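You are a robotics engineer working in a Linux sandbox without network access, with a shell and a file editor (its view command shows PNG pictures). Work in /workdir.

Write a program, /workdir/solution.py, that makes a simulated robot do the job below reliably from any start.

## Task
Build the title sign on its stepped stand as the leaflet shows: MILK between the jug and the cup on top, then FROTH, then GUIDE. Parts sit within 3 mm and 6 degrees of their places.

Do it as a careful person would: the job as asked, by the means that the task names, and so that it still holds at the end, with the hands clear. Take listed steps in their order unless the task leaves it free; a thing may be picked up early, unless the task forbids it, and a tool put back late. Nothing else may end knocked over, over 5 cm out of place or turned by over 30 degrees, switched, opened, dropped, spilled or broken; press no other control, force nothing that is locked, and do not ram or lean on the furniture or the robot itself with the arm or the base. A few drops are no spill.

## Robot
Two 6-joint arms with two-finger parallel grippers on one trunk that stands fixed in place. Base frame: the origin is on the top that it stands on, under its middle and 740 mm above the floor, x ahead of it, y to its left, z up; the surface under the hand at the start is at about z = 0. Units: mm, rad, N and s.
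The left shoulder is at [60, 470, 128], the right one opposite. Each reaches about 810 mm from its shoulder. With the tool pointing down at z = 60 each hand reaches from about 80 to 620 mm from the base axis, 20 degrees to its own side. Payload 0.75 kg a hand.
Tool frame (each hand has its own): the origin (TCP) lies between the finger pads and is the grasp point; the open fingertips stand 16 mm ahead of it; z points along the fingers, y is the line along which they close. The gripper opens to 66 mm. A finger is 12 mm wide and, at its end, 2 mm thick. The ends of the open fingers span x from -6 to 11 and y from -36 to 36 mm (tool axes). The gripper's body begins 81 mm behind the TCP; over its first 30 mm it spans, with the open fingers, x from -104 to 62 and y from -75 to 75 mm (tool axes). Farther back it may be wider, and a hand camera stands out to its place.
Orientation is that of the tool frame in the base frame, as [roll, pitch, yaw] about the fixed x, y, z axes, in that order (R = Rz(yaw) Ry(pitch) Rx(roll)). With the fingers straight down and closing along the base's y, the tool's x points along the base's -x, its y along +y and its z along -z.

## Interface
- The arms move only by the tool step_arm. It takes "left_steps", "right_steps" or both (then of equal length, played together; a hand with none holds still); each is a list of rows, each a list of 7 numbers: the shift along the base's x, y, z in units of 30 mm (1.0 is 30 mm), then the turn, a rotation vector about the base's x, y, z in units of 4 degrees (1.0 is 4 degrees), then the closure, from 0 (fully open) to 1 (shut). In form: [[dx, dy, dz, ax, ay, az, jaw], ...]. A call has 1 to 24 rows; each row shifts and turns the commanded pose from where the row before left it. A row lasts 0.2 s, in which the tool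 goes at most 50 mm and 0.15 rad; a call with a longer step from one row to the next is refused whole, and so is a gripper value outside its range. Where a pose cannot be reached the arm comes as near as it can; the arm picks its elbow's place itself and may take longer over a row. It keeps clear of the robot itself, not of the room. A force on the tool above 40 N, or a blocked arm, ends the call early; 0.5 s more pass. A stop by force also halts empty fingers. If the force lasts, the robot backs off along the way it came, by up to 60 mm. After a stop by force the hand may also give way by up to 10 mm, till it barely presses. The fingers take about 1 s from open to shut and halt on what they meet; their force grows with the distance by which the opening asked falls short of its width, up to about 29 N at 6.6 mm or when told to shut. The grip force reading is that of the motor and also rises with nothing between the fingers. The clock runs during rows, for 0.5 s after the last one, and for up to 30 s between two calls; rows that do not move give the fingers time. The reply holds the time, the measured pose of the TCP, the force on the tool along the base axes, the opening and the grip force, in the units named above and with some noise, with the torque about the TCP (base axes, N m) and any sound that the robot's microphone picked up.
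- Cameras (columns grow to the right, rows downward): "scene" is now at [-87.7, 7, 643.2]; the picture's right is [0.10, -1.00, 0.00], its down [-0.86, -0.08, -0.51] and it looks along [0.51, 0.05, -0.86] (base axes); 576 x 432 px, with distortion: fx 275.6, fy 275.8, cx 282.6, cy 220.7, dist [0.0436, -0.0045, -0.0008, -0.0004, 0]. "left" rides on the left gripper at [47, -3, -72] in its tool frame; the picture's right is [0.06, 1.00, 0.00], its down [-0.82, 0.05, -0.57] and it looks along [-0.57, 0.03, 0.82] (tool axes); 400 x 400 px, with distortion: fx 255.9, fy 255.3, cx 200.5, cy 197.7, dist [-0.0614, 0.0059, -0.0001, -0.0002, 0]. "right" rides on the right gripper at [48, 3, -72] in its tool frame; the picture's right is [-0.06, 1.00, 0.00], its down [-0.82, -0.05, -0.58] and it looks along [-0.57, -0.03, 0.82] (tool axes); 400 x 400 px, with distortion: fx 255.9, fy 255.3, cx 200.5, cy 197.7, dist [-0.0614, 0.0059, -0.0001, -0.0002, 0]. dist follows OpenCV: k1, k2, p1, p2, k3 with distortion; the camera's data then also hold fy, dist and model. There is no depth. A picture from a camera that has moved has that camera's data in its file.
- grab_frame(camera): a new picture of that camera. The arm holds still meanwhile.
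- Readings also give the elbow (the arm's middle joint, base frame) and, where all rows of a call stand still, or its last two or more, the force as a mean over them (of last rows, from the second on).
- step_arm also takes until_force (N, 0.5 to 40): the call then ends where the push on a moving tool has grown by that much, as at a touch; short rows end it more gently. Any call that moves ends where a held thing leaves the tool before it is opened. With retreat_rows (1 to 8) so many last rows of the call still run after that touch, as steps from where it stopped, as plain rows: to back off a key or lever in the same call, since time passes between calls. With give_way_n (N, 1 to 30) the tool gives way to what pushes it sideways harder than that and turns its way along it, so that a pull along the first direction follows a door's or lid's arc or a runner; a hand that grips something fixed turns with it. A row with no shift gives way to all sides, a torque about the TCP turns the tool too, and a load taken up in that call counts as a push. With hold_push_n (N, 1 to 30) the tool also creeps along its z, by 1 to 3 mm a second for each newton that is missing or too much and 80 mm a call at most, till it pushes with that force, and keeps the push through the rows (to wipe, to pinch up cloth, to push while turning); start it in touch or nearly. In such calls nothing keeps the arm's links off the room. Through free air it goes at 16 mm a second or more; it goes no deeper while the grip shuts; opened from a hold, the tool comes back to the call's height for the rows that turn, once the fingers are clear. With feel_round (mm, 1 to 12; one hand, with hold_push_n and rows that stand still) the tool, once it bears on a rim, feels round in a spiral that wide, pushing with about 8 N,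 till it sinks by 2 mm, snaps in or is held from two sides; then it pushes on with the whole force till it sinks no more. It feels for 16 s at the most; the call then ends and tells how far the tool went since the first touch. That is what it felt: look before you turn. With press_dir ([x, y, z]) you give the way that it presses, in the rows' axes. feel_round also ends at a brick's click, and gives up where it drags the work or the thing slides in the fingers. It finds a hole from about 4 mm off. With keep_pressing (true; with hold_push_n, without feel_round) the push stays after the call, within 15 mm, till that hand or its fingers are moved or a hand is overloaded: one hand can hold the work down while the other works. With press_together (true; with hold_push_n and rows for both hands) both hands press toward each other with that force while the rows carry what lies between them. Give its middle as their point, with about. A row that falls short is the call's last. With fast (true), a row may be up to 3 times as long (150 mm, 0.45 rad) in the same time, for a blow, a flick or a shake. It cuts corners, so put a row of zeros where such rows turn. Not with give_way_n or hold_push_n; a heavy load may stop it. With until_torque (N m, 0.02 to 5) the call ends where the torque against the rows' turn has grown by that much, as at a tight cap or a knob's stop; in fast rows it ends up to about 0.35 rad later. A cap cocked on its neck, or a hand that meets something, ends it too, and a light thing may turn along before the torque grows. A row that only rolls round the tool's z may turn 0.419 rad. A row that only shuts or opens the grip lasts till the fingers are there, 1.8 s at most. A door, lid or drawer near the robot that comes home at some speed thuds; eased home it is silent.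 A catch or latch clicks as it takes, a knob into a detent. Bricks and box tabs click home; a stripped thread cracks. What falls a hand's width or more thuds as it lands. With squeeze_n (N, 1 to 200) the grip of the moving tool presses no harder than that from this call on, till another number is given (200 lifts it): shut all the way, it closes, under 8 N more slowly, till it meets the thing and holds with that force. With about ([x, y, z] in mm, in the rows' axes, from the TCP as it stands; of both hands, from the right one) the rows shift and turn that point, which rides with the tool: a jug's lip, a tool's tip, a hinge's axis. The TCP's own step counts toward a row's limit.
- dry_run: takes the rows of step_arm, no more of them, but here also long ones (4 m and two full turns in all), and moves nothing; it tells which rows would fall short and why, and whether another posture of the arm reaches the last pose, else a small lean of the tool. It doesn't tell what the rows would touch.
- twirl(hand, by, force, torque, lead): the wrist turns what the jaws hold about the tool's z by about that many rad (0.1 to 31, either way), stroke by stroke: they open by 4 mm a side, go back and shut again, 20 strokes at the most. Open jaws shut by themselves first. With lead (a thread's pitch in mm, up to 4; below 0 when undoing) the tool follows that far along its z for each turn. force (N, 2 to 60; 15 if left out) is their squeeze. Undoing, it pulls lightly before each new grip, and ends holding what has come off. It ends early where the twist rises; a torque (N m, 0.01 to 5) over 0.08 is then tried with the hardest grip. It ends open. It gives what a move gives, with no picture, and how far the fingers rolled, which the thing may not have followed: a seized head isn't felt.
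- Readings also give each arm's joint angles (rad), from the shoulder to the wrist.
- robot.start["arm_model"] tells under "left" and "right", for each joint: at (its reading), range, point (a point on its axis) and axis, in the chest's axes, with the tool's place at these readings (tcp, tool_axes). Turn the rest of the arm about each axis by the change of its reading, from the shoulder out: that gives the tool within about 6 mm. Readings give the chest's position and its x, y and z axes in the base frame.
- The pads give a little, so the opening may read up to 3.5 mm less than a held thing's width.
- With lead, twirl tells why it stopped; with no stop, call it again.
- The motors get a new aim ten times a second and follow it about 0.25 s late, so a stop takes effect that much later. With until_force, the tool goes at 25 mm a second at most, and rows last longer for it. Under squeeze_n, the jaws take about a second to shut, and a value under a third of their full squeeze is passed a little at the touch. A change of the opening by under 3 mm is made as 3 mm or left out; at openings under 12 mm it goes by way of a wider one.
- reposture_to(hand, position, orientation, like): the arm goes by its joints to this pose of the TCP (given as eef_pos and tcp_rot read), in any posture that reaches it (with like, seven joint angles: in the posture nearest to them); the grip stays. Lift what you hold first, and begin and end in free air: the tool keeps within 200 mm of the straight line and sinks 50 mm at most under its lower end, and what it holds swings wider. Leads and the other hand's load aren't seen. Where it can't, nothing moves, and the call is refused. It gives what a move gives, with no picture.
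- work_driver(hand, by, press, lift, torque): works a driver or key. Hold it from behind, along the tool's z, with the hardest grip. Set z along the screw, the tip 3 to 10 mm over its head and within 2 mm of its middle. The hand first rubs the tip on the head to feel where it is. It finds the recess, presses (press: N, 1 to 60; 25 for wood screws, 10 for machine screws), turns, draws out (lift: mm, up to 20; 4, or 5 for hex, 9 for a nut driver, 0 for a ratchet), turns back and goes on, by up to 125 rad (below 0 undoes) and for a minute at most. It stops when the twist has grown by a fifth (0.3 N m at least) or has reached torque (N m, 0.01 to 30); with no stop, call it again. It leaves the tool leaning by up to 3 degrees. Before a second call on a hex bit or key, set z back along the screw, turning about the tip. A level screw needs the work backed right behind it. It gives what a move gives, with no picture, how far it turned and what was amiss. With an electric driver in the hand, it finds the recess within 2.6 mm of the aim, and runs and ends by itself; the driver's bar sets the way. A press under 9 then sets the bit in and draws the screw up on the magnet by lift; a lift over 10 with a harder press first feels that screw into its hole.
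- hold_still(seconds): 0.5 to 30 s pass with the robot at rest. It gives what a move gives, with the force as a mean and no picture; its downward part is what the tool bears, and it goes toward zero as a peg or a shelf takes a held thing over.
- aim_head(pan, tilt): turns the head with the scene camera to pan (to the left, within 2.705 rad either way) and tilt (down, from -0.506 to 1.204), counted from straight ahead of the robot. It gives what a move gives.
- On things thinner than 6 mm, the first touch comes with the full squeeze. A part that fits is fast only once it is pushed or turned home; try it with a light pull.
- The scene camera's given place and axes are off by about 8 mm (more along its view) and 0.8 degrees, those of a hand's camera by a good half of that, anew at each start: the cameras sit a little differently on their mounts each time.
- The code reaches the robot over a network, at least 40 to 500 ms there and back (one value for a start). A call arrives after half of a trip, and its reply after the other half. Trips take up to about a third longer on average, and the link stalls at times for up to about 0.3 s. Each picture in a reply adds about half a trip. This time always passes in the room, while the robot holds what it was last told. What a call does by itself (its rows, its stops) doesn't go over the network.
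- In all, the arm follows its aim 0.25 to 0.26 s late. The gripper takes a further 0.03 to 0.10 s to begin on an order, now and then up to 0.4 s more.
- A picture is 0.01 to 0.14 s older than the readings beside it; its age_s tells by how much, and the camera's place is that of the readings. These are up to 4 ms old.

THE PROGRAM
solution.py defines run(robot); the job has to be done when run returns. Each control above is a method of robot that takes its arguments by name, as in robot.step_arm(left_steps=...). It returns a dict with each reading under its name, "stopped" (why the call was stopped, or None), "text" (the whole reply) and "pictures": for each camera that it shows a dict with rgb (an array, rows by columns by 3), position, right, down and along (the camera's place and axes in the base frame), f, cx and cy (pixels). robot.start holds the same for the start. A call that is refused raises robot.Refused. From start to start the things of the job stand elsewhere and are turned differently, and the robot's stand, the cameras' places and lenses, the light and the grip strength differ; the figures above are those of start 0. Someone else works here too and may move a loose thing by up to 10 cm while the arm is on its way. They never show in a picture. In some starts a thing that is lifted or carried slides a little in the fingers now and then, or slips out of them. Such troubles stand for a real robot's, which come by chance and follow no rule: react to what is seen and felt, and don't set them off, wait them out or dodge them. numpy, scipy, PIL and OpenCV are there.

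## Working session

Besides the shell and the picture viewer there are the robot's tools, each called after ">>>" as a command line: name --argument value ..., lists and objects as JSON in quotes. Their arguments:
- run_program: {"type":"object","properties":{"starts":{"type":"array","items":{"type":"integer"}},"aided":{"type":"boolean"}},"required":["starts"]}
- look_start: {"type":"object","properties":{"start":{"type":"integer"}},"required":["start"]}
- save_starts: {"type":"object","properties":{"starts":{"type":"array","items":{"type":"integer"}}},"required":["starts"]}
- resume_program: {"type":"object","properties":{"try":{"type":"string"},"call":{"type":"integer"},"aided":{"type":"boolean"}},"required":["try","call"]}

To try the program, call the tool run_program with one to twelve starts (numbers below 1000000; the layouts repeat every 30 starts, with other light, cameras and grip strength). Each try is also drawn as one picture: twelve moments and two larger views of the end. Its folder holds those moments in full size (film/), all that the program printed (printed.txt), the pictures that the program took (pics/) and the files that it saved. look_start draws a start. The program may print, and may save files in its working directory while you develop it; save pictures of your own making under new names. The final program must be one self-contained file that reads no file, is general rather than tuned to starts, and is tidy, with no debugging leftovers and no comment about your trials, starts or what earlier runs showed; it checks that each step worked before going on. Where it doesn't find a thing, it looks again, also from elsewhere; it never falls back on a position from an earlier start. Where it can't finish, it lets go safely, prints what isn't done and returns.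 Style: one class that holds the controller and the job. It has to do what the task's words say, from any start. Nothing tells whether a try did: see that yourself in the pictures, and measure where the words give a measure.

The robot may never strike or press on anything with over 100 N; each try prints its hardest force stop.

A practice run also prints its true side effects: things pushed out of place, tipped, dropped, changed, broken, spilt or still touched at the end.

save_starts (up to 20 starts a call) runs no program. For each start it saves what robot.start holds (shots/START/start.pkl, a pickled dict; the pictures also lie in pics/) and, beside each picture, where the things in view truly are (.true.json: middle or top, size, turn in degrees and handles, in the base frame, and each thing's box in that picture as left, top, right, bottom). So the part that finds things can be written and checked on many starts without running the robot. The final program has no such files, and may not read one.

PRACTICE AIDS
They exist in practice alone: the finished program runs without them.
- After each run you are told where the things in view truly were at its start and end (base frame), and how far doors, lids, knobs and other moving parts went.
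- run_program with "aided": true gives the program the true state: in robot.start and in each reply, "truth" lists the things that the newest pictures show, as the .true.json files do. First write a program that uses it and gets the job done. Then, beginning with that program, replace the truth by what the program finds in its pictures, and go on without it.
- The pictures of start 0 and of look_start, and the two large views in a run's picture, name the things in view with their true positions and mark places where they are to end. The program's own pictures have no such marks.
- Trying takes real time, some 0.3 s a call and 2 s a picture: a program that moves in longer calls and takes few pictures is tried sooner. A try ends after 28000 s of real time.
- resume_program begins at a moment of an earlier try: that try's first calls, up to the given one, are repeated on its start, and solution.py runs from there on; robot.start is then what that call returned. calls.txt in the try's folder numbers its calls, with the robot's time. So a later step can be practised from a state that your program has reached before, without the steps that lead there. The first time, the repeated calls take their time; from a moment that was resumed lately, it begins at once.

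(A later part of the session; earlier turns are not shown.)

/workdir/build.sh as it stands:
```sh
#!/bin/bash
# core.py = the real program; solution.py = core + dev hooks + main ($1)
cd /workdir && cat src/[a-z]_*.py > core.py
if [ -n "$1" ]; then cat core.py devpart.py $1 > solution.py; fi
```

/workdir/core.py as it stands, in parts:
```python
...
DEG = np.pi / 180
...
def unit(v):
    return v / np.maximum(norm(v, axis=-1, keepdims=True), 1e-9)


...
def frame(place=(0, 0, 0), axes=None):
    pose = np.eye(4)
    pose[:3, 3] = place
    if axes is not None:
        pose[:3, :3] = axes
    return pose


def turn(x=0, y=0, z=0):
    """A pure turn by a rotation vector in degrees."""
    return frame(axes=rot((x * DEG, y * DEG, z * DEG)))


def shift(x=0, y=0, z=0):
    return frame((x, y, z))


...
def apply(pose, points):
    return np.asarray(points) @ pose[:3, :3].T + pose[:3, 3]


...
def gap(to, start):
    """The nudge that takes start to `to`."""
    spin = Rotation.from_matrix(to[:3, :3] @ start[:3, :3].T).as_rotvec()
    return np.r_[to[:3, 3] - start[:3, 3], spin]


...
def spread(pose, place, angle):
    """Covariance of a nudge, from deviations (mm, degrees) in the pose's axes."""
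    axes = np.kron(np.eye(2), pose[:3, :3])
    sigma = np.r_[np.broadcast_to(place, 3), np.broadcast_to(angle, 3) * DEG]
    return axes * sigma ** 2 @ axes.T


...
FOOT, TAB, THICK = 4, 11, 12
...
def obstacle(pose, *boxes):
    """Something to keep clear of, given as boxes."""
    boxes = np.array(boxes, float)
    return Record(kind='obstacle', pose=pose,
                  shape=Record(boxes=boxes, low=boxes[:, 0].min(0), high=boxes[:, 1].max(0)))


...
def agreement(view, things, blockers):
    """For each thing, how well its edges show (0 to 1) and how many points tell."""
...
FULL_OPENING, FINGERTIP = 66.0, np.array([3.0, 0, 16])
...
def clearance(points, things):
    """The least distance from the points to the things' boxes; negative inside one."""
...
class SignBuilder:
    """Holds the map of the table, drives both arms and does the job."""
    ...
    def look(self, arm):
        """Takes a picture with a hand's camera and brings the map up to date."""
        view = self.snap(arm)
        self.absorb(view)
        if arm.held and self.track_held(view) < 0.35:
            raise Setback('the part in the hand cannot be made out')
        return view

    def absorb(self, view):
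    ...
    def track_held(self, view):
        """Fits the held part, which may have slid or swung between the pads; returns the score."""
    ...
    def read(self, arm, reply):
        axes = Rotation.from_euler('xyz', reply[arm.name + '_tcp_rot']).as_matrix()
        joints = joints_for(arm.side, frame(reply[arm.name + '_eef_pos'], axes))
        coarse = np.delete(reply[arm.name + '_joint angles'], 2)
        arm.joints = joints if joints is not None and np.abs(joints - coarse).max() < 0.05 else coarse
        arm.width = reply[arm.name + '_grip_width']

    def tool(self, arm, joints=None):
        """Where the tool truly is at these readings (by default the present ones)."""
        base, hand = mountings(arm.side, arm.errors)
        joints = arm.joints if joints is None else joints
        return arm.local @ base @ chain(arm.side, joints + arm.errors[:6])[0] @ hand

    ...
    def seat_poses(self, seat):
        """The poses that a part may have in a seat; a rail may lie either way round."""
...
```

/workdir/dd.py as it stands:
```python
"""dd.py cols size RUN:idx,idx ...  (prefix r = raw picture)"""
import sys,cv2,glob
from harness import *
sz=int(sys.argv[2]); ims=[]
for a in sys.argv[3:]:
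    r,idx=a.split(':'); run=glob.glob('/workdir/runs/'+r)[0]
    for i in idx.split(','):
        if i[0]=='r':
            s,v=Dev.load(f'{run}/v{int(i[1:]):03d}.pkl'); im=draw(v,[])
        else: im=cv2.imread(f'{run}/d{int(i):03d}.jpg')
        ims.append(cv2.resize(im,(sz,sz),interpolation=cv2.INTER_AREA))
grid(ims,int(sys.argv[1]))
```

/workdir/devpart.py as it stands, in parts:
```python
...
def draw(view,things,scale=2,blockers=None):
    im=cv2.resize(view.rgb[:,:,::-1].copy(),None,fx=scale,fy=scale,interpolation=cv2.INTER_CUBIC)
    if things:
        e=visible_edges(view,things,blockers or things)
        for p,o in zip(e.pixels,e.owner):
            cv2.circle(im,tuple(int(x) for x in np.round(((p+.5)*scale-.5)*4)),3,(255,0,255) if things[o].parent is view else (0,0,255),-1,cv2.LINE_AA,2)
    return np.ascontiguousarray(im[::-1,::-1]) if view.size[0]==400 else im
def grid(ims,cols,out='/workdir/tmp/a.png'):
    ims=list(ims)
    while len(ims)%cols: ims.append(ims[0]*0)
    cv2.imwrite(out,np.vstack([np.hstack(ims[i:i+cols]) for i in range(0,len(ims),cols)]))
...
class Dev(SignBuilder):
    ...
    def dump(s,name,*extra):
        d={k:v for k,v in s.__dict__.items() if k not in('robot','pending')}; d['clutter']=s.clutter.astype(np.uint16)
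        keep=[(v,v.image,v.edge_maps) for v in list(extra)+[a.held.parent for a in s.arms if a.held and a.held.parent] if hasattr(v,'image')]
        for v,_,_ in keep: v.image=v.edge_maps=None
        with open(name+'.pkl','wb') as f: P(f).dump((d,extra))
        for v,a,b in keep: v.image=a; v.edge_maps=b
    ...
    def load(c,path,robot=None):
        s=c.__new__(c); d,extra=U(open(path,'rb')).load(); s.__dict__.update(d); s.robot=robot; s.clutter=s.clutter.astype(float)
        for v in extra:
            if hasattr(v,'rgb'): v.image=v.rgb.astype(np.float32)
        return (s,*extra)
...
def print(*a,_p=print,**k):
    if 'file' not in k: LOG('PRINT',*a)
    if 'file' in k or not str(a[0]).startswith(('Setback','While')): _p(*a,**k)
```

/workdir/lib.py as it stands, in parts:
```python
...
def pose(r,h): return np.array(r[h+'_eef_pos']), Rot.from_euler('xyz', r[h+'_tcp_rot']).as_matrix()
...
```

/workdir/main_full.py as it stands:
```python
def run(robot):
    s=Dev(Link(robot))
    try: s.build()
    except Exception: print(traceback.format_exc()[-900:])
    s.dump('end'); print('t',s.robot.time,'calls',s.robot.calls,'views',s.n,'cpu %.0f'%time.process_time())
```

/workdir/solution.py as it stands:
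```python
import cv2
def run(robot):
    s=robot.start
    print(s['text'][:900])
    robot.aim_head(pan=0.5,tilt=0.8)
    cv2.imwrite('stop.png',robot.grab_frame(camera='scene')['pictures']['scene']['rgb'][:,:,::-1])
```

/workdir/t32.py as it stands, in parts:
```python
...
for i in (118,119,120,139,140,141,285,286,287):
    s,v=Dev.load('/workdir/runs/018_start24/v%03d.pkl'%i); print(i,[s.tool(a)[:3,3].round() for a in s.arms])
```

>>> resume_program --try "018_start24" --call 422

```text
start 24: the program ran to its end; ended at 795 s after 2 calls; force stops 1, the hardest at 73 N; side effects: none; picture: runs/019_start24/film.png
truly, at the start (base frame, mm): stepped sign stand middle [257.0, 57.0, 59.0], turned -94.0 degrees; five-slot rail middle [111.0, 123.0, 8.0], turned 85.0 degrees; letter g middle [354.0, 314.0, 37.0], turned -63.0 degrees; letter u middle [226.0, -182.0, 38.0], turned -92.0 degrees; letter i middle [283.0, 330.0, 38.0], turned -63.0 degrees; letter d middle [291.0, 437.0, 38.0], turned -63.0 degrees; letter e middle [312.0, 396.0, 38.0], turned -63.0 degrees; five-slot rail middle [34.0, -203.0, 8.0], turned 63.0 degrees; letter f middle [333.0, 355.0, 38.0], turned -63.0 degrees; letter r middle [292.0, -356.0, 6.0], turned 3.0 degrees; letter o middle [280.0, -230.0, 37.0], turned -92.0 degrees; letter t middle [227.0, -136.0, 38.0], turned -92.0 degrees; letter h middle [241.0, 412.0, 38.0], turned -63.0 degrees; six-slot rail middle [-28.0, 231.0, 8.0], turned 94.0 degrees; wooden jug picture middle [375.0, -283.0, 29.0], turned -7.0 degrees; letter m middle [282.0, -184.0, 38.0], turned -92.0 degrees
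truly, at the end (base frame, mm): stepped sign stand middle [258.0, 57.0, 59.0], turned -94.0 degrees; five-slot rail middle [200.0, 61.0, 22.0], turned 86.0 degrees; letter g middle [353.0, 314.0, 37.0], turned -63.0 degrees; letter u middle [224.0, -184.0, 38.0], turned -92.0 degrees; letter i middle [306.0, 74.0, 140.0], turned -94.0 degrees; letter d middle [291.0, 437.0, 38.0], turned -63.0 degrees; letter e middle [312.0, 396.0, 38.0], turned -63.0 degrees; five-slot rail middle [252.0, 57.0, 68.0], turned 86.0 degrees; letter f middle [332.0, 355.0, 38.0], turned -63.0 degrees; letter r middle [292.0, -356.0, 6.0], turned 3.0 degrees; letter o middle [279.0, -231.0, 37.0], turned -92.0 degrees; letter t middle [226.0, -138.0, 38.0], turned -92.0 degrees; letter h middle [241.0, 412.0, 38.0], turned -63.0 degrees; six-slot rail middle [305.0, 54.0, 114.0], turned 86.0 degrees; wooden jug picture middle [312.0, 156.0, 140.0], turned -94.0 degrees; letter m middle [309.0, 115.0, 140.0], turned -95.0 degrees
time: 793.2
left_eef_pos: [545.9, 342.7, 365.2]
left_tcp_rot: [2.712, 0.642, 1.27]
left_wrist_force: [7.6, 1.1, 9.1]
left_torque: [-0.11, -0.34, 0.33]
left_grip_width: 66.0
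left_finger_force: 0.0
left_joint angles: [-0.002, 0.379, 0.0, 0.759, 0.703, 1.663, -1.538]
left_elbow: [225.8, 470.1, 385.1]
right_eef_pos: [228.3, -474.8, 305.7]
right_tcp_rot: [-3.047, 0.033, 3.086]
right_wrist_force: [1.4, -0.6, 1.7]
right_torque: [0.05, 0.05, 0.0]
right_grip_width: 65.8
right_finger_force: 0.0
right_joint angles: [0.087, -0.602, 0.0, 1.85, -0.103, 1.874, 0.112]
right_elbow: [-61.0, -481.0, 408.9]
left joints allow a turn about the tool's z of: [1.396, -4.538]
chest position: [-0.0, -0.2, 128.2]
chest axes: [[1.0, -0.0001, 0.0001], [0.0001, 1.0, 0.0], [-0.0001, 0.0, 1.0]]
head pan, tilt: [0.6, 1.0]
stops so far: 1, the hardest at 73 N
stopped in row 19 (left hand): the force on the tool passed its
```

```bash
cd /workdir
grep -A8 "^PLAN c714\|^PLAN c763" runs/018_start1/log.txt | cut -c1-150; grep -A9 "^PLAN c341\|^PLAN c398\|^PLAN c409" runs/018_start11/log.txt | cut -c1-140; python dd.py 3 420 018_start1:215,219,232 018_start11:81,102,107
```

```text
PLAN c714 t1466 (0, 5) cup right final cost 40.1 f-1 lean 0 at [-6.  0. 21.] cpu 1.0
  view 215 r take c716 t1477 sc 0.72 [ 0.1 -0.1 -0.2 -0.   0.1 -0. ] low:
     confirm cup 0.64 -> 0.64 own 0.64
STOP call 717 stopped in row 3 (right hand): the force on the tool passed its limit at 52 N (the readings are from after the stop); the commanded pose
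PRINT Setback: the arm was stopped: stopped in row 3 (right hand): the force on the tool passed its limit at 52 N (the readings are from after the sto
  view 216 h head_survey c721 t1488 sc 0.67 [ 0.3 -0.7  1.2 -0.1  0.  -0. ] low: leaflet 0.40/293
  view 217 h head_survey c723 t1491 sc 0.68 [-0.6 -0.6  1.1 -0.1  0.   0. ] low: leaflet 0.40/329
  view 218 h head_survey c725 t1494 sc 0.70 [ 0.8 -0.   1.  -0.1 -0.   0. ] low: leaflet 0.45/283
PLAN c725 t1494 (0, 5) cup right final cost 55.0 f-1 lean 0 at [-6.  0. 21.] cpu 0.9
--
PLAN c763 t1588 (0, 5) cup right final cost 84.9 f1 lean 62 at [-4.  0. 27.] cpu 0.9
  view 232 r take c766 t1600 sc 0.72 [ 0.3 -0.2 -0.2 -0.   0.1  0. ] low:
     confirm cup 0.70 -> 0.70 own 0.70
STOP call 768 stopped in row 2 (right hand): the force on the tool passed its limit at 42 N (the readings are from after the stop); the commanded pose
PRINT Setback: the arm was stopped: stopped in row 2 (right hand): the force on the tool passed its limit at 42 N (the readings are from after the sto
  view 233 h head_survey c772 t1614 sc 0.71 [-0.   0.3 -0.1 -0.  -0.  -0. ] low:
  view 234 h head_survey c774 t1617 sc 0.73 [-0.1  0.2  0.  -0.1  0.   0. ] low:
  view 235 h head_survey c776 t1620 sc 0.72 [-0.2  0.1  0.1 -0.  -0.   0. ] low:
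  view 236 l review c778 t1627 sc 0.79 [-0.2 -0.2 -0.5  0.1 -0.2 -0.1] low:
PLAN c341 t442 (0, 5) cup right spot (215 0 11 y-60 t0) cost 49.5 f0 lean 45 at [ 0.  1. 22.] cpu 2.1
  view 80 r take c344 t451 sc 0.77 [-0.2  0.2  0.5 -0.1 -0.1 -0.1] low:
     confirm cup 0.79 -> 0.79 own 0.79
     settle [-0.4  2.7  0.4] 2
  view 81 r take c347 t454 sc 0.74 [-0.3  0.   0.5 -0.1 -0.  -0. ] low:
     confirm cup 0.72 -> 0.72 own 0.72
     settle [-0.7  4.6  3. ] 2
STOP call 350 stopped in row 2 (right hand): the force on the tool passed its limit at 40 N (the readings are from after the stop); the comm
PRINT Setback: the arm was stopped: stopped in row 2 (right hand): the force on the tool passed its limit at 40 N (the readings are from aft
  view 82 h head_survey c354 t464 sc 0.67 [-0.1 -0.1 -0.3 -0.  -0.  -0. ] low:
--
PLAN c398 t538 (0, 5) cup right spot (215 0 11 y-120 t0) cost 65.4 f0 lean 45 at [ 0.  1. 22.] cpu 2.4
  view 102 r take c400 t545 sc 0.83 [-0.1  0.2 -0.1 -0.  -0.  -0. ] low:
     confirm cup 0.60 -> 0.60 own 0.60
STOP call 401 stopped in row 3 (right hand): the force on the tool passed its limit at 41 N (the readings are from after the stop); the comm
PRINT Setback: the arm was stopped: stopped in row 3 (right hand): the force on the tool passed its limit at 41 N (the readings are from aft
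  view 103 h head_survey c405 t553 sc 0.69 [-0.   0.1 -0.4 -0.  -0.  -0. ] low:
  view 104 h head_survey c407 t555 sc 0.67 [-0.  -0.2  0.  -0.   0.1 -0.1] low: leaflet 0.47/322
  view 105 h head_survey c409 t558 sc 0.69 [-0.1 -0.3  0.1  0.  -0.1  0. ] low:
PLAN c409 t558 (0, 5) cup right spot (215 0 11 y-120 t0) cost 69.5 f0 lean 45 at [ 0.  1. 22.] cpu 2.4
  view 106 r take c411 t565 sc 0.59 [-0.4 -0.1  0.1  0.   0.  -0.1] low:
     confirm cup 0.70 -> 0.70 own 0.70
     settle [-3.7  4.2 -0.6] 2
  view 107 r take c414 t568 sc 0.36 [ 0.1 -0.2  0.3  0.   0.   0. ] low: rack 0.03/68 R 0.01/95
     confirm cup 0.66 -> 0.66 own 0.66
     settle [-1.8  6.9  1.7] 2
STOP call 417 stopped in row 2 (right hand): the force on the tool passed its limit at 40 N (the readings are from after the stop); the comm
PRINT Setback: the arm was stopped: stopped in row 2 (right hand): the force on the tool passed its limit at 40 N (the readings are from aft
PLAN c417 t570 (1, 2) O right final cost 2.3 f1 lean 10 at [ 6.  0. 33.] cpu 0.4
```

View /workdir/tmp/a.png

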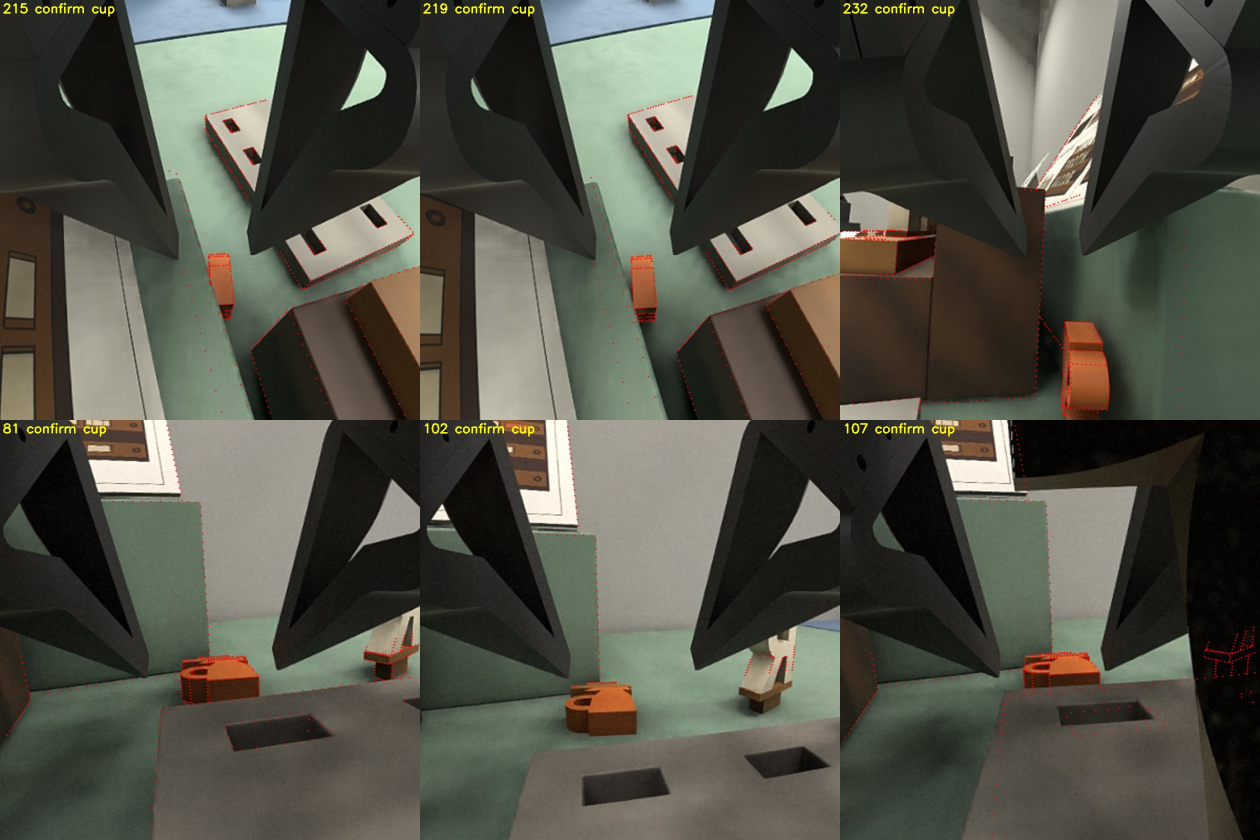

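```bash
cd /workdir && grep -A42 "^PLAN c890" runs/018_start7/log.txt | grep -v " h head" | cut -c1-150;  grep -A9 "^PLAN c966\|^PLAN c980" runs/018_start7/log.txt | grep -v " h head" | cut -c1-140; python st.py '018_start2[34]' 'f0'; python dd.py 4 320 018_start7:224,231,232,246,250,251,255,290
```

```text
PLAN c890 t1644 (2, 0) G left final cost 7.4 f-1 lean 7 at [ 0.  0. 36.] cpu 0.4
  view 219 l take c892 t1649 sc 0.65 [-0.  -0.2 -0.3  0.  -0.1 -0.1] low: stand 0.49/81
     confirm G 0.62 -> 0.62 own 0.62
     settle [-0.2 -0.2 -0.2] 2
  view 220 l take c895 t1652 sc 0.65 [ 0.  -0.1 -0.   0.1 -0.  -0.1] low: stand 0.48/79
     confirm G 0.65 -> 0.65 own 0.65
     settle [ 0.1 -0.4  3.5] 0
     settle [ 0.  -1.  -1.6] 4
     shut 11.2
  view 221 l take c902 t1660 sc 0.71 [ 0.   0.4 -0.6 -0.  -0.  -0. ] low:
     held 0.77 [-0.6 -0.   0.4 -0.   0.5  0.1]
  view 222 l check c904 t1664 sc 0.75 [ 0.2 -0.  -0.  -0.  -0.  -0.1] low:
     held 0.70 [ 0.1  0.1 -0.2  0.2 -0.1  0.3]
     confirm stand 0.76 -> 0.76 own 0.86
  view 223 l check c906 t1668 sc 0.71 [ 0.  -0.1  0.5 -0.1  0.  -0.1] low: rack 0.43/96
     held 0.70 [  6.5   0.    3.8  -0.1 -14.5  -0. ]
     confirm rail5 0.73 -> 0.73 own 0.80
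  view 224 l check c908 t1671 sc 0.72 [ 0.   0.1  0.4  0.   0.  -0. ] low: rack 0.32/44
     held 0.72 [-0.1  0.  -0.1  0.1  0.6 -0.1]
     confirm rail5 0.73 -> 0.73 own 0.75
     settle [ 2.4 -0.5  1.5] 4
     press3 [-2.6 -2.6  3.6] -> [-0.9 -1.2 13.2  3.5 -3.7  0. ]
PRINT Setback: out of reach
PLAN c921 t1693 (2, 0) G left final cost 14.4 f-1 lean 7 at [ 0.  0. 36.] cpu 0.3
PRINT Setback: out of reach
PLAN c927 t1701 (2, 0) G left spot (215 0 11 y0 t0) cost 19.7 f-1 lean 7 at [ 0.  0. 36.] cpu 1.0
  view 231 l set_down c929 t1708 sc 0.72 [-0.1  0.   0.2  0.1 -0.1 -0. ] low:
     held 0.72 [ 0.1 -0.  -0.1 -0.   0.1  0.1]
     settle [-0.8  0.3  0.1] 1
     press1 [-0.  0. -6.] -> [ 2.3 -2.7  2.  -0.9  0.2  0.6]
  view 232 l release c935 t1716 sc 0.70 [ 0.1  0.2 -0.2  0.1 -0.  -0.1] low: G 0.00/69
     confirm G 0.00 -> 0.00 own 0.00
PRINT Setback: the G did not stay as it was put down
  view 236 r find_pieces c945 t1734 sc 0.71 [-0.1 -0.1  0.1  0.1 -0.1  0.1] low:
PLAN c966 t1778 (2, 0) G left spot (215 0 11 y150 t0) cost 46.5 f0 lean 45 at [0. 1. 0.] cpu 5.6
  view 246 l take c969 t1794 sc 0.65 [ 0.2  0.5  0.5 -0.   0.1  0. ] low:
     confirm G 0.64 -> 0.64 own 0.64
STOP call 971 stopped in row 4 (left hand): the force on the tool passed its limit at 40 N (the readings are from after the stop); the comma
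PRINT Setback: the arm was stopped: stopped in row 4 (left hand): the force on the tool passed its limit at 40 N (the readings are from afte
PLAN c980 t1815 (2, 0) G right spot (215 0 11 y-120 t0) cost 47.2 f0 lean 45 at [0. 1. 0.] cpu 5.7
  view 250 r take c983 t1832 sc 0.69 [-0.3  0.2  0.1  0.  -0.  -0.1] low:
     confirm G 0.65 -> 0.65 own 0.65
     settle [2.3 2.3 6.2] 2
  view 251 r take c986 t1836 sc 0.69 [-0.2 -0.1  0.   0.1  0.  -0. ] low:
     confirm G 0.65 -> 0.65 own 0.65
     settle [0.5 1.8 5.7] 2
     settle [1.5 1.6 6.8] 4
PRINT Setback: the fingers did not get down around the G
== 018_start23
c478 v137 R r SPOT f0/45: 1
== 018_start24
c712 v186 R r SPOT f0/90: -1
c744 v191 R r SPOT f0/45: 0
```

View /workdir/tmp/a.png

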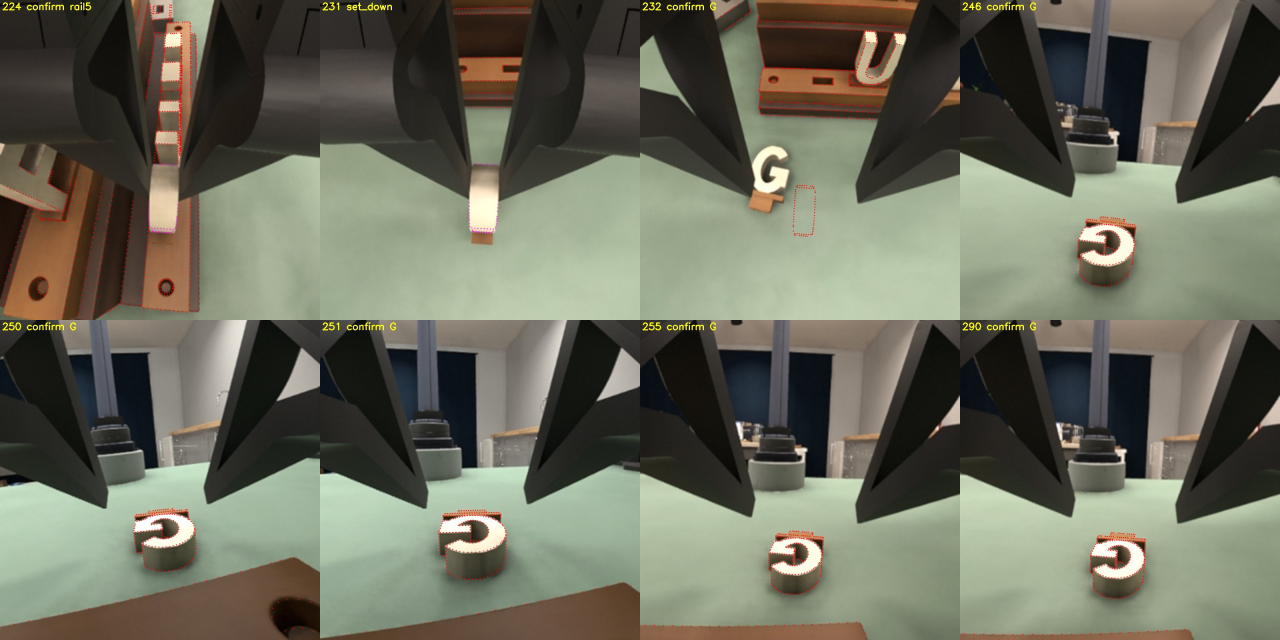

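```bash
cd /workdir && cat > hj.py <<'E'
import sys,glob,re,numpy as np
for d in sorted(glob.glob('/workdir/runs/'+sys.argv[1])):
    out=[]; k=''; 
    for l in open(d+'/log.txt'):
        w=l.split()
        if not w: continue
        if w[0]=='view': view,name=w[1],w[3]
        if w[0]=='PLAN':
            m=re.match(r'PLAN (c\d+) t\d+ \(.*?\) (\S+) .* f(\S+) lean (\S+)',l); k=m[2]; last=''
        if w[0].startswith('press'): last='P'
        if w[0]=='held':
            v=np.array(l.split('[')[1].split(']')[0].split(),float)
            if np.hypot(v[0],v[2])>2.5 or abs(v[4])>4: out.append('%s%s@%s%s(%.0f,%.0f,%.0f° %s)'%(k,last,view,name[0],v[0],v[2],v[4],w[1][1:]))
            last=''
        if 'left the tool' in l: out.append('DROP %s@%s'%(k,view))
    print(d.split('/')[-1][4:],*out)
E
python hj.py '018*'
```

```text
start0 GP@174c(-6,1,8° .74)
start1 K@72t(-1,3,2° .75) jugP@84i(-14,-2,18° .66) DP@170i(4,-8,-6° .74) G@175c(11,2,-24° .53) G@185s(-11,3,23° .74)
start10 rail6@43c(0,-4,-0° .77) cup@91c(3,-2,-0° .47) F@122t(-13,5,21° .72) F@255r(-14,-2,8° .26) F@262r(-12,5,4° .37) F@263r(-13,-6,19° .48) F@380r(1,5,-6° .41) F@381r(0,8,-2° .47)
start11 OP@158i(-4,2,4° .68) T@174c(2,-9,-2° .81) H@189c(-1,-2,3° .78) U@205c(2,-2,-3° .83)
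start12 jugP@135i(-2,1,3° .50) DP@214i(-2,-1,5° .69)
start2 F@144c(-14,4,23° .67) FP@147c(-2,-3,1° .81) EP@228i(4,1,-5° .76)
start23 L@56t(-8,3,16° .58) L@57c(7,1,-18° .68) MP@68i(14,7,-20° .82) M@69c(8,-9,-6° .61) MP@70i(-12,2,2° .72) M@71c(12,-2,-8° .82)
start24 KP@75i(2,1,-4° .72) cup@97t(-4,-4,11° .52) cupP@102c(-5,-6,25° .41) cupP@103i(-6,0,12° .61)
start27 jug@85c(-0,-5,0° .78) I@146c(-0,-3,-0° .66) GP@173c(2,2,-4° .65) GP@202c(3,2,-6° .62) GP@217c(-7,0,10° .65)
start28 DROP rail6@37 K@85c(1,-2,-2° .72) F@148c(-10,4,15° .68) GP@208i(-8,1,14° .60) G@209c(6,0,-11° .67) GP@210c(-6,-0,8° .69) GP@211c(-2,1,5° .71) G@216c(-0,-4,1° .76) E@223c(-2,-4,2° .82)
start4 LP@113c(-2,2,14° .60) LP@114c(8,3,-24° .78) cup@149c(-1,2,4° .56) RP@182c(3,-0,-4° .77) G@252t(-2,-0,5° .74) GP@258c(8,4,-14° .75) EP@269c(2,2,-5° .61) EP@274i(4,0,-4° .65) G@306c(-2,0,5° .70) GP@307i(-2,-2,1° .67) GP@322i(8,1,-11° .70) GP@324c(2,2,-5° .73) GP@325c(2,-3,-1° .68) GP@332c(2,1,0° .78)
start7 rail5P@55s(-6,-11,-16° .57) cupP@137c(-6,5,18° .53) cupP@138c(16,-4,-19° .50) cupP@139i(-8,6,18° .59) cup@143c(14,-4,-22° .41) cup@144c(0,7,-17° .48) G@223c(6,4,-14° .70)
```

```bash
cd /workdir && cat > hv.py <<'E'
"""hv.py cols RUN:idx,... crop of held part: raw | overlay (after)"""
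import sys,cv2,glob
from harness import *
ims=[]
for a in sys.argv[2:]:
    r,idx=a.split(':'); run=glob.glob('/workdir/runs/'+r)[0]
    for i in idx.split(','):
        s,v=Dev.load(f'{run}/v{int(i):03d}.pkl'); raw=draw(v,v.riders)[330:720,325:475].copy(); o=cv2.imread(f'{run}/d{int(i):03d}.jpg')[330:720,325:475]
        cv2.putText(raw,i,(3,20),0,.7,(0,255,255),2); ims.append(np.hstack([raw,o,o[:,:4]*0]))
grid(ims,int(sys.argv[1]))
E
python hv.py 4 018_start23:56,68 018_start2:144 018_start10:122 018_start1:175,84 018_start24:97 018_start11:174
```

```text
(no output)
```

View /workdir/tmp/a.png

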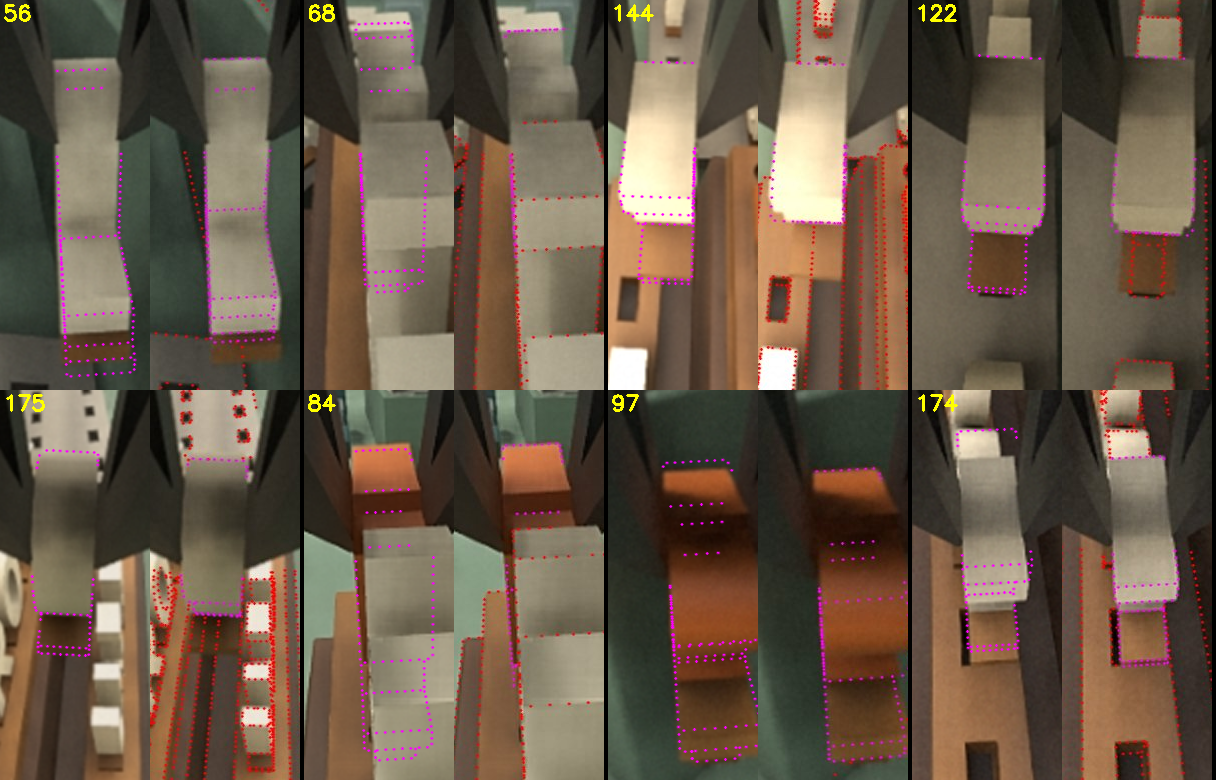

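```bash
cd /workdir
cat > mk_held.py <<'E'
"""cache held sequences of a run: views until first press, and truth from the seated look"""
from harness import *
import re
os.chdir('/workdir/tmp')
out=[]
for d in sorted(glob.glob('/workdir/runs/'+sys.argv[1])):
    seqs=[];cur=None
    for l in open(d+'/log.txt'):
        w=l.split()
        if not w: continue
        if w[0]=='view': view,name=int(w[1]),w[3]
        if w[0]=='PLAN': seat=eval(re.search(r'\(.*?\)',l)[0]); 
        if w[0]=='shut': cur=dict(views=[],pressed=False,seated=None,ok=False); seqs.append(cur)
        if cur is None: continue
        if w[0].startswith('press'): cur['pressed']=True
        if w[0]=='held':
            if name=='insert_piece': cur['seated']=view; cur['seat']=seat
            else: cur['views'].append((view,cur['pressed']))
        if w[0]=='misfit':
            cur['ok']=w[-1]=='False' and float(w[2])>.6; cur=None
    for q in seqs:
        if not(q['ok'] and q['seated']): continue
        def get(i):
            s,v=Dev.load(d+'/v%03d.pkl'%i); s.robot=types.SimpleNamespace(calls=0,time=0); return s,v
        s,v=get(q['seated']); SignBuilder.absorb(s,v)
        truth=inv(v.pose@inv(v.arm.mount))@s.seat_poses(q['seat'])[0]
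        out.append(dict(run=d,kind=v.arm.held.kind,views=q['views'],truth=truth))
pickle.dump(out,open('/workdir/tmp/held_%s.pkl'%sys.argv[2],'wb')); print(len(out))
E
./build.sh main_full.py; (python mk_held.py '018_start[01]*' a & python mk_held.py '018_start[2-9]*' b; wait)
cat > ev_held.py <<'E'
from harness import *
import multiprocessing as mp
os.chdir('/workdir/tmp')
exec(open('/workdir/trk.py').read())
Q=sum((pickle.load(open('/workdir/tmp/held_%s.pkl'%x,'rb')) for x in 'ab'),[])
def err(h,t): E=inv(t)@h; return np.r_[(apply(E,(0,0,-TAB))-(0,0,-TAB))[[0,2]],gap(E,np.eye(4))[4]/DEG]
def one(q):
    cv2.setNumThreads(1); hold=None; tr=[]
    for i,pressed in q['views']:
        s,v=Dev.load(q['run']+'/v%03d.pkl'%i)
        if hold is None: hold=h0=v.arm.hold
        v.arm.hold=hold; sc=track(s,v,not tr); hold=v.arm.hold; tr.append((i,pressed,err(hold,q['truth']),sc))
    syn=None
    if SYN:
        rs=np.random.RandomState(i); tool=v.pose@inv(v.arm.mount); pv=tool@frame(FINGERTIP-(0,0,4))
        v.arm.hold=inv(tool)@shift(z=rs.uniform(2,9))@pv@turn(y=rs.randn()*2.5)@inv(pv)@tool@hold; track(s,v,False); syn=err(v.arm.hold,hold)
    return err(h0,q['truth']),tr,syn
SYN=1
with mp.Pool(2) as p: R=p.map(one,Q)
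e0=np.array([r[0] for r in R]); e1=np.array([r[1][-1][2] for r in R]); sy=np.array([r[2] for r in R])
for n,e in (('initial',e0),('tracked',e1),('synthetic',sy)): print(n,'mean',e.mean(0),'p50',np.median(abs(e),0),'p90',np.percentile(abs(e),90,axis=0),'bad',((abs(e)>(3,3,6)).any(1)).sum(),'of',len(e))
print('min score',np.sort([t[3] for r in R for t in r[1]])[:6])
for q,r in zip(Q,R):
    if (abs(r[1][-1][2])>(3,3,6)).any() or '-s' in sys.argv and (abs(r[2])>(3,3,6)).any(): print(q['run'][-7:],q['kind'],r[0].round(),*['%d%s%s'%(i,'P'*p,str(e.round().astype(int)).replace(' ',',').replace(',,',',')) for i,p,e,_ in r[1][:6]],'syn',r[2].round())
E
cat > trk.py <<'E'
def track(s,v,first): return SignBuilder.track_held(s,v)
E
time python ev_held.py
```

```text
72
116multiprocessing.pool.RemoteTraceback: 
"""
Traceback (most recent call last):
  File "/workdir/ev_held.py", line 12, in one
    v.arm.hold=hold; sc=track(s,v,not tr); hold=v.arm.hold; tr.append((i,pressed,err(hold,q['truth']),sc))
                        ~~~~~^^^^^^^^^^^^
  File "<string>", line 1, in track
  File "/workdir/core.py", line 1218, in track_held
    _, score, pose = best_fit(view, part, self.things, [expected], doubt, (5, 3, 2))
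                     ~~~~~~~~^^^^^^^^^^^^^^^^^^^^^^^^^^^^^^^^^^^^^^^^^^^^^^^^^^^^^^^
  File "/workdir/core.py", line 730, in best_fit
    best = -np.inf, 0.0, thing.pose
                         ^^^^^^^^^^
AttributeError: 'NoneType' object has no attribute 'pose'
"""

The above exception was the direct cause of the following exception:

Traceback (most recent call last):
  File "/workdir/ev_held.py", line 19, in <module>
    with mp.Pool(2) as p: R=p.map(one,Q)
                            ~~~~~^^^^^^^
AttributeError: 'NoneType' object has no attribute 'pose'

real	0m9.075s
user	0m14.676s
sys	0m0.382s
```

```bash
cd /workdir && sed -i "s/        if hold is None: hold=h0=v.arm.hold/        if v.arm is None or v.arm.held is None: continue\n        last=s,v\n        if hold is None: hold=h0=v.arm.hold/; s/^    syn=None/    syn=None; s,v=last/" ev_held.py && time python ev_held.py | cut -c1-200
```

```text
initial mean [0.16 0.89 0.04] p50 [0.82 0.75 0.42] p90 [3.03 2.18 2.52] bad 26 of 188
tracked mean [0.2 0.9 0. ] p50 [0.7  0.83 0.29] p90 [2.16 1.72 0.68] bad 5 of 188
synthetic mean [-0.98  1.01  1.95] p50 [0.21 0.33 0.32] p90 [ 8.43  4.53 15.39] bad 61 of 188
min score [0.41 0.44 0.46 0.46 0.47 0.47]
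_start0 F [ 4.  1. -3.] 124[,5,1,-4] 125[,5,2,-4] 126[,5,2,-4] 127[,5,2,-4] 129P[,4,2,-2] syn [-2. -0.  2.]
start12 D [3. 1. 1.] 208[3,2,1] 209[3,2,1] 210[3,2,1] 211[3,2,1] 213P[,4,2,-1] syn [-8. -1. 20.]
_start2 E [-5. -1.  5.] 224[-5,-1,5] 225[-5,-1,4] 226[-5,-1,4] 227[-5,-1,4] 229P[-4,-1,4] syn [-2.  2.  3.]
start23 E [-5.  1.  1.] 214[-5,1,1] 215[-5,1,1] 216[-5,1,1] 217[-5,1,1] 219P[-4,0,0] 221P[-4,0,1] syn [ 5.  2. -6.]
start27 D [ 4.  2. -0.] 161[,4,3,-1] 162[,4,2,-1] 163[,4,2,-1] 164[,4,2,-1] syn [-8.  4. 16.]
real	0m42.297s
user	1m15.454s
sys	0m2.650s
```

```bash
cd /workdir && cat > trk.py <<'E'
PAR=dict(off=.15,jump=6,lat=1.5,down=5,ang=4,p0=.7,a0=1.5,w=1.,f=1.)
for a in sys.argv[1:]:
    if '=' in a: k,x=a.split('='); PAR[k]=float(x)
def carried(cov,lever):
    J=np.eye(6); J[:3,3:]=np.cross(lever,np.eye(3)); return J@cov@J.T
def track(s,view,first):
    P=PAR; arm=view.arm
    part,tool=arm.held,view.pose@inv(arm.mount)
    expected,pad=tool@arm.hold,tool@frame(FINGERTIP-(0,0,4))
    k=P['f'] if first else 1
    doubt=carried(spread(tool,(P['p0']*k,0.5,P['p0']*k),(1,P['a0']*k,1)),expected[:3,3]-pad[:3,3])
    down=-unit(UP-tool[:3,1]*tool[2,1]); best=(-np.inf,)
    for drop,angle in [(d,0) for d in (0,2.5,5,7.5,10,13,-3)]+list(product((0,4),(-18,-12,-6,6,12,18))):
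        part.pose=frame(drop*down)@pad@turn(y=angle)@inv(pad)@expected
        fit(view,[part],s.things+[part],[part],doubt,(4,2,2))
        (score,),(count,)=agreement(view,[part],s.things+[part])
        moved=gap(part.pose@inv(expected)@pad,pad); d=moved[:3]@down; lat=moved[:3]@np.cross(down,tool[:3,1]); a=moved[3:]@tool[:3,1]/DEG
        odd=np.hypot(np.hypot(lat/P['lat'],a/P['ang']),d/(P['down'] if d>0 else P['lat']))/k
        ev=(score-P['off'])*count-P['w']*(P['jump']*(drop!=0 or angle!=0)/2+3*odd)
        if ev>best[0]: best=ev,score*count/(count+5),part.pose
    part.pose=best[2]; arm.hold=inv(tool)@part.pose
    return best[1]
E
time python ev_held.py -s | cut -c1-200
```

```text
initial mean [0.16 0.89 0.04] p50 [0.82 0.75 0.42] p90 [3.03 2.18 2.52] bad 26 of 188
tracked mean [ 0.28  0.76 -0.13] p50 [0.78 0.78 0.33] p90 [2.29 1.63 1.26] bad 11 of 188
synthetic mean [-0.01  0.37  0.08] p50 [0.34 0.21 0.39] p90 [2.81 1.55 3.75] bad 21 of 188
min score [0.29 0.29 0.3  0.3  0.31 0.33]
_start0 F [ 4.  1. -3.] 124[,5,1,-4] 125[,5,2,-4] 126[,5,2,-4] 127[,5,2,-4] 129P[,10,,3,-10] syn [ 2. -3. -2.]
_start0 D [ 1.  1. -1.] 160[,1,1,-1] 161[,1,1,-1] 162[,1,1,-1] 163[,0,1,-1] syn [ 5.  0. -6.]
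_start1 D [-1.  0.  0.] 166[-1,0,1] 167[-1,0,0] 168[0,0,0] 169[0,1,0] syn [0. 6. 0.]
start10 jug [0. 1. 0.] 83[0,1,0] 84[0,1,0] 85[0,1,0] syn [-4. -1.  5.]
start10 cup [-3.  3. -0.] 91[,1,-1,-6] 92[,2,-1,-7] 93[,2,-1,-7] syn [-2.  1.  4.]
start10 R [-2.  1.  2.] 107[-2,1,2] 108[-1,1,2] 109[-1,1,2] syn [ 4.  1. -4.]
start11 L [-0.  1.  0.] 50[0,1,0] 51[0,1,1] 52[0,1,1] 53[0,1,1] syn [-7.  3.  9.]
start11 E [ 0.  2. -1.] 228[,0,2,-1] 229[,0,0,-2] 230[,0,0,-2] 231[,0,0,-2] syn [ 4.  3. -4.]
start12 jug [ 3.  0. -1.] 131[,3,1,-1] 132[,3,1,-1] 133[,2,1,-1] 134[,2,1,-1] syn [-4. -2.  5.]
start12 D [3. 1. 1.] 208[3,2,1] 209[3,2,1] 210[3,2,1] 211[3,2,1] 213P[4,2,0] syn [-3.  1.  4.]
_start2 K [-0.  0.  0.] 75[-1,0,0] 76[-1,0,0] 77[-1,0,0] syn [ 3.  3. -4.]
_start2 R [ 0.  1. -0.] 116[0,1,0] 117[0,0,0] 118[0,1,0] 119[0,0,0] syn [-4.  9.  8.]
_start2 E [-5. -1.  5.] 224[-5,-1,5] 225[-5,-1,4] 226[-5,-1,4] 227[-5,-1,4] 229P[-4,-1,4] syn [-2.  2.  2.]
start23 M [-1.  1.  0.] 95[-1,1,0] 96[-1,1,0] 97[-1,1,0] 98[-1,1,0] syn [-5.  2.  7.]
start23 jug [-1.  2.  0.] 116[-2,1,0] 117[-1,1,0] 118[-1,1,1] 119[-1,1,1] syn [ 3.  3. -4.]
start24 H [ 0.  0. -0.] 223[,0,0,-1] 224[,0,0,-1] 225[,0,0,-1] 226[0,0,0] syn [-2.  9.  3.]
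start27 L [ 0.  0. -0.] 50[0,1,0] 51[0,1,0] 52[0,1,0] 53[0,1,0] syn [-3.  2.  4.]
start27 D [ 4.  2. -0.] 161[,4,2,-1] 162[,4,2,-1] 163[,4,2,-1] 164[,4,2,-1] syn [-2. -0.  3.]
start28 O [-2.  1.  1.] 117[-2,1,2] 118[-2,1,2] 119[-2,1,2] 120[-2,1,2] syn [ 4.  1. -5.]
start28 F [ 13.   2. -15.] 146[,14,,2,-15] 147[,14,,2,-15] 148[,13,,2,-15] 149[,14,,2,-16] 150P[,13,,2,-15] 151P[,13,,2,-15] syn [-0.  0.  0.]
_start4 cup [ 3. -0. -3.] 148[,3,0,-4] 149[,4,0,-4] 150[,4,1,-4] 151[,4,1,-4] syn [-1.  0.  1.]
_start4 T [-1. -1.  1.] 187[-2,0,1] 188[-1,0,1] 189[-1,1,1] 190[-1,1,1] syn [-1.  3.  2.]
_start4 D [-0.  1. -1.] 232[,0,1,-1] 233[,0,1,-1] 234[,0,1,-1] 235[,0,1,-1] 236P[,0,-12,-1] syn [ 6. -0. -6.]
_start4 G [ 6.  4. -4.] 303[,6,4,-5] 304[,6,4,-5] 305[,6,4,-5] 306[,6,3,-5] syn [ 0. -1. -0.]
_start4 G [-21.   5.  21.] 318[-23,,2,22] 319[-23,,2,22] 320[-23,,2,21] 321[-23,,2,22] 323P[-18,,1,16] 324P[-16,,3,14] syn [ 1.  1. -1.]
_start7 L [-0.  0. -0.] 95[-1,1,1] 96[-1,1,1] 97[-1,1,1] 98[-1,1,1] syn [-4.  1.  5.]
_start7 K [1. 0. 0.] 117[1,0,0] 118[1,0,0] 119[1,0,0] syn [ 5.  3. -8.]
_start7 cup [-15.   3.  20.] 132[-14,,3,20] 133[-14,,3,20] 134[-14,,3,20] 135[-14,,3,20] 136P[-13,,3,18] 137P[-9,2,12] syn [ 1. -1. -0.]
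_start7 H [0. 1. 0.] 188[0,1,0] 189[0,1,0] 190[1,1,0] syn [ 3.  6. -4.]
real	1m51.053s
user	3m25.221s
sys	0m1.031s
```

```bash
cd /workdir && python st.py '018_start28' ' F '; python st.py '018_start4' ' G | D ' | cut -c1-150; python st.py '018_start7' ' cup '| cut -c1-150; grep -A22 "view 144 " runs/018_start28/log.txt | cut -c1-110; python hv.py 4 018_start28:146,148,150 018_start4:318 018_start7:132 018_start0:124 018_start2:224 018_start27:161
```

```text
== 018_start28
c489 v143 F l f1/0: 14 o14 o14 14 o14 o14 13 o13 o13 13 o13 o13 !the F does not go into its@152
c551 v155 F l f1/0: 13 o13 o12 13 o13 o13 13 o13 o13 13 o13 o12 !the F does not go into its@161
c600 v164 F l f1/0: 11 o6 1 =.90
== 018_start4
c899 v229 D l f-1/30: 12 o12 o12 6 1 o1 =.84
c940 v238 G l f-1/10: 6 2 o2 =.75 OFF@246 !the G does not sit right@246
c975 v249 G r f1/10: 6 2 o2 12 o11 o10 4 1 o2 5 2 o2 =.90
c1108 v277 E r f1/0: 4 0 =.81 =.79 =.77 =.76 =.81 =.80 =.88 =.79 =.77 =.81 =.81 =.76 =.81 =.71 =.81 =.70 =.79 =.80 =.75 =.00 =.80 =.00 =.75 =.73 =.71 
c1176 v300 G l f1/10: 13 o8 3 o2 =.81 =.81 =.84 =.75 =.83 =.80 =.86 =.79 =.80 =.82 =.79 =.76 =.77 =.76 =.77 =.72 =.73 =.81 =.78 =.00 =.78 =.00 =.79 =.
c1222 v315 G r f-1/0: 13 o13 o2 2 o1 13 o13 o12 14 o14 o14 12 o11 o11 !the G does not go into its@325
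c1283 v328 G r f-1/0: 11 o11 o11 12 o7 2 o2 =.83 =.82 =.79 =.76 =.77 =.82 =.87 =.80 =.77 =.83 =.78 =.76 =.78 =.72 =.79 =.71 =.70 =.80 =.78 =.00 =.80 =
== 018_start7
c531 v129 cup r f-1/0: ?held.53@134 ?held.50@135 13 o13 o10 ?held.49@136 12 o12 o11 ?held.53@137 15 o14 o12 ?held.50@138 5 3 o3 !the cup does not go i
c594 v142 cup r f-1/0: ?held.41@143 ?held.48@144 12 o12 o6 1 o1 =.82
  view 144 l take c492 t920 sc 0.77 [-0.2 -0.3  0.2 -0.  -0.  -0. ] low:
     confirm F 0.78 -> 0.78 own 0.78
     settle [-0.6  0.9  1.5] 1
  view 145 l take c494 t922 sc 0.77 [-0.2 -0.3  0.5 -0.   0.  -0. ] low:
     confirm F 0.78 -> 0.78 own 0.78
     settle [ 0.5 -0.  -0.6] 1
     settle [-0.8  0.1  0.7] 1
     shut 11.1
  view 146 l take c499 t928 sc 0.81 [-0.3  0.  -0.5  0.  -0.   0. ] low:
     held 0.75 [ 0.3  0.4 -0.4  0.5 -0.4  0.4]
  view 147 l check c501 t933 sc 0.73 [-0.3 -0.1 -0.2 -0.   0.  -0.1] low:
     held 0.64 [-0.   0.   0.1  0.1  0.1  0. ]
     confirm stand 0.73 -> 0.73 own 0.60
  view 148 l check c503 t937 sc 0.77 [ 0.3 -0.1 -0.1 -0.  -0.   0.1] low: rail6 0.47/45
     held 0.68 [-9.9  0.1  4.3  0.1 14.7 -0. ]
     confirm rail5 0.75 -> 0.75 own 0.53
  view 149 l check c505 t941 sc 0.76 [ 0.2  0.1  0.1 -0.  -0.1 -0. ] low:
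     held 0.69 [ 0.   0.  -0.4 -0.   0.  -0.1]
     confirm rail5 0.75 -> 0.75 own 0.79
     settle [-2.8  0.7 -0.5] 4
     press3 [ 2.6 -2.6  3.6] -> [ 2.   1.5 13.9  3.9  2.3  0.4]
     press9 [ 2.6 -0.6  5.6] -> [ 1.8  1.1 13.9  3.8  2.3  0.2]
     press9 [ 4.6 -0.6  5.6] -> [ 2.4  2.6 13.9  3.5  2.6  0.3]
```

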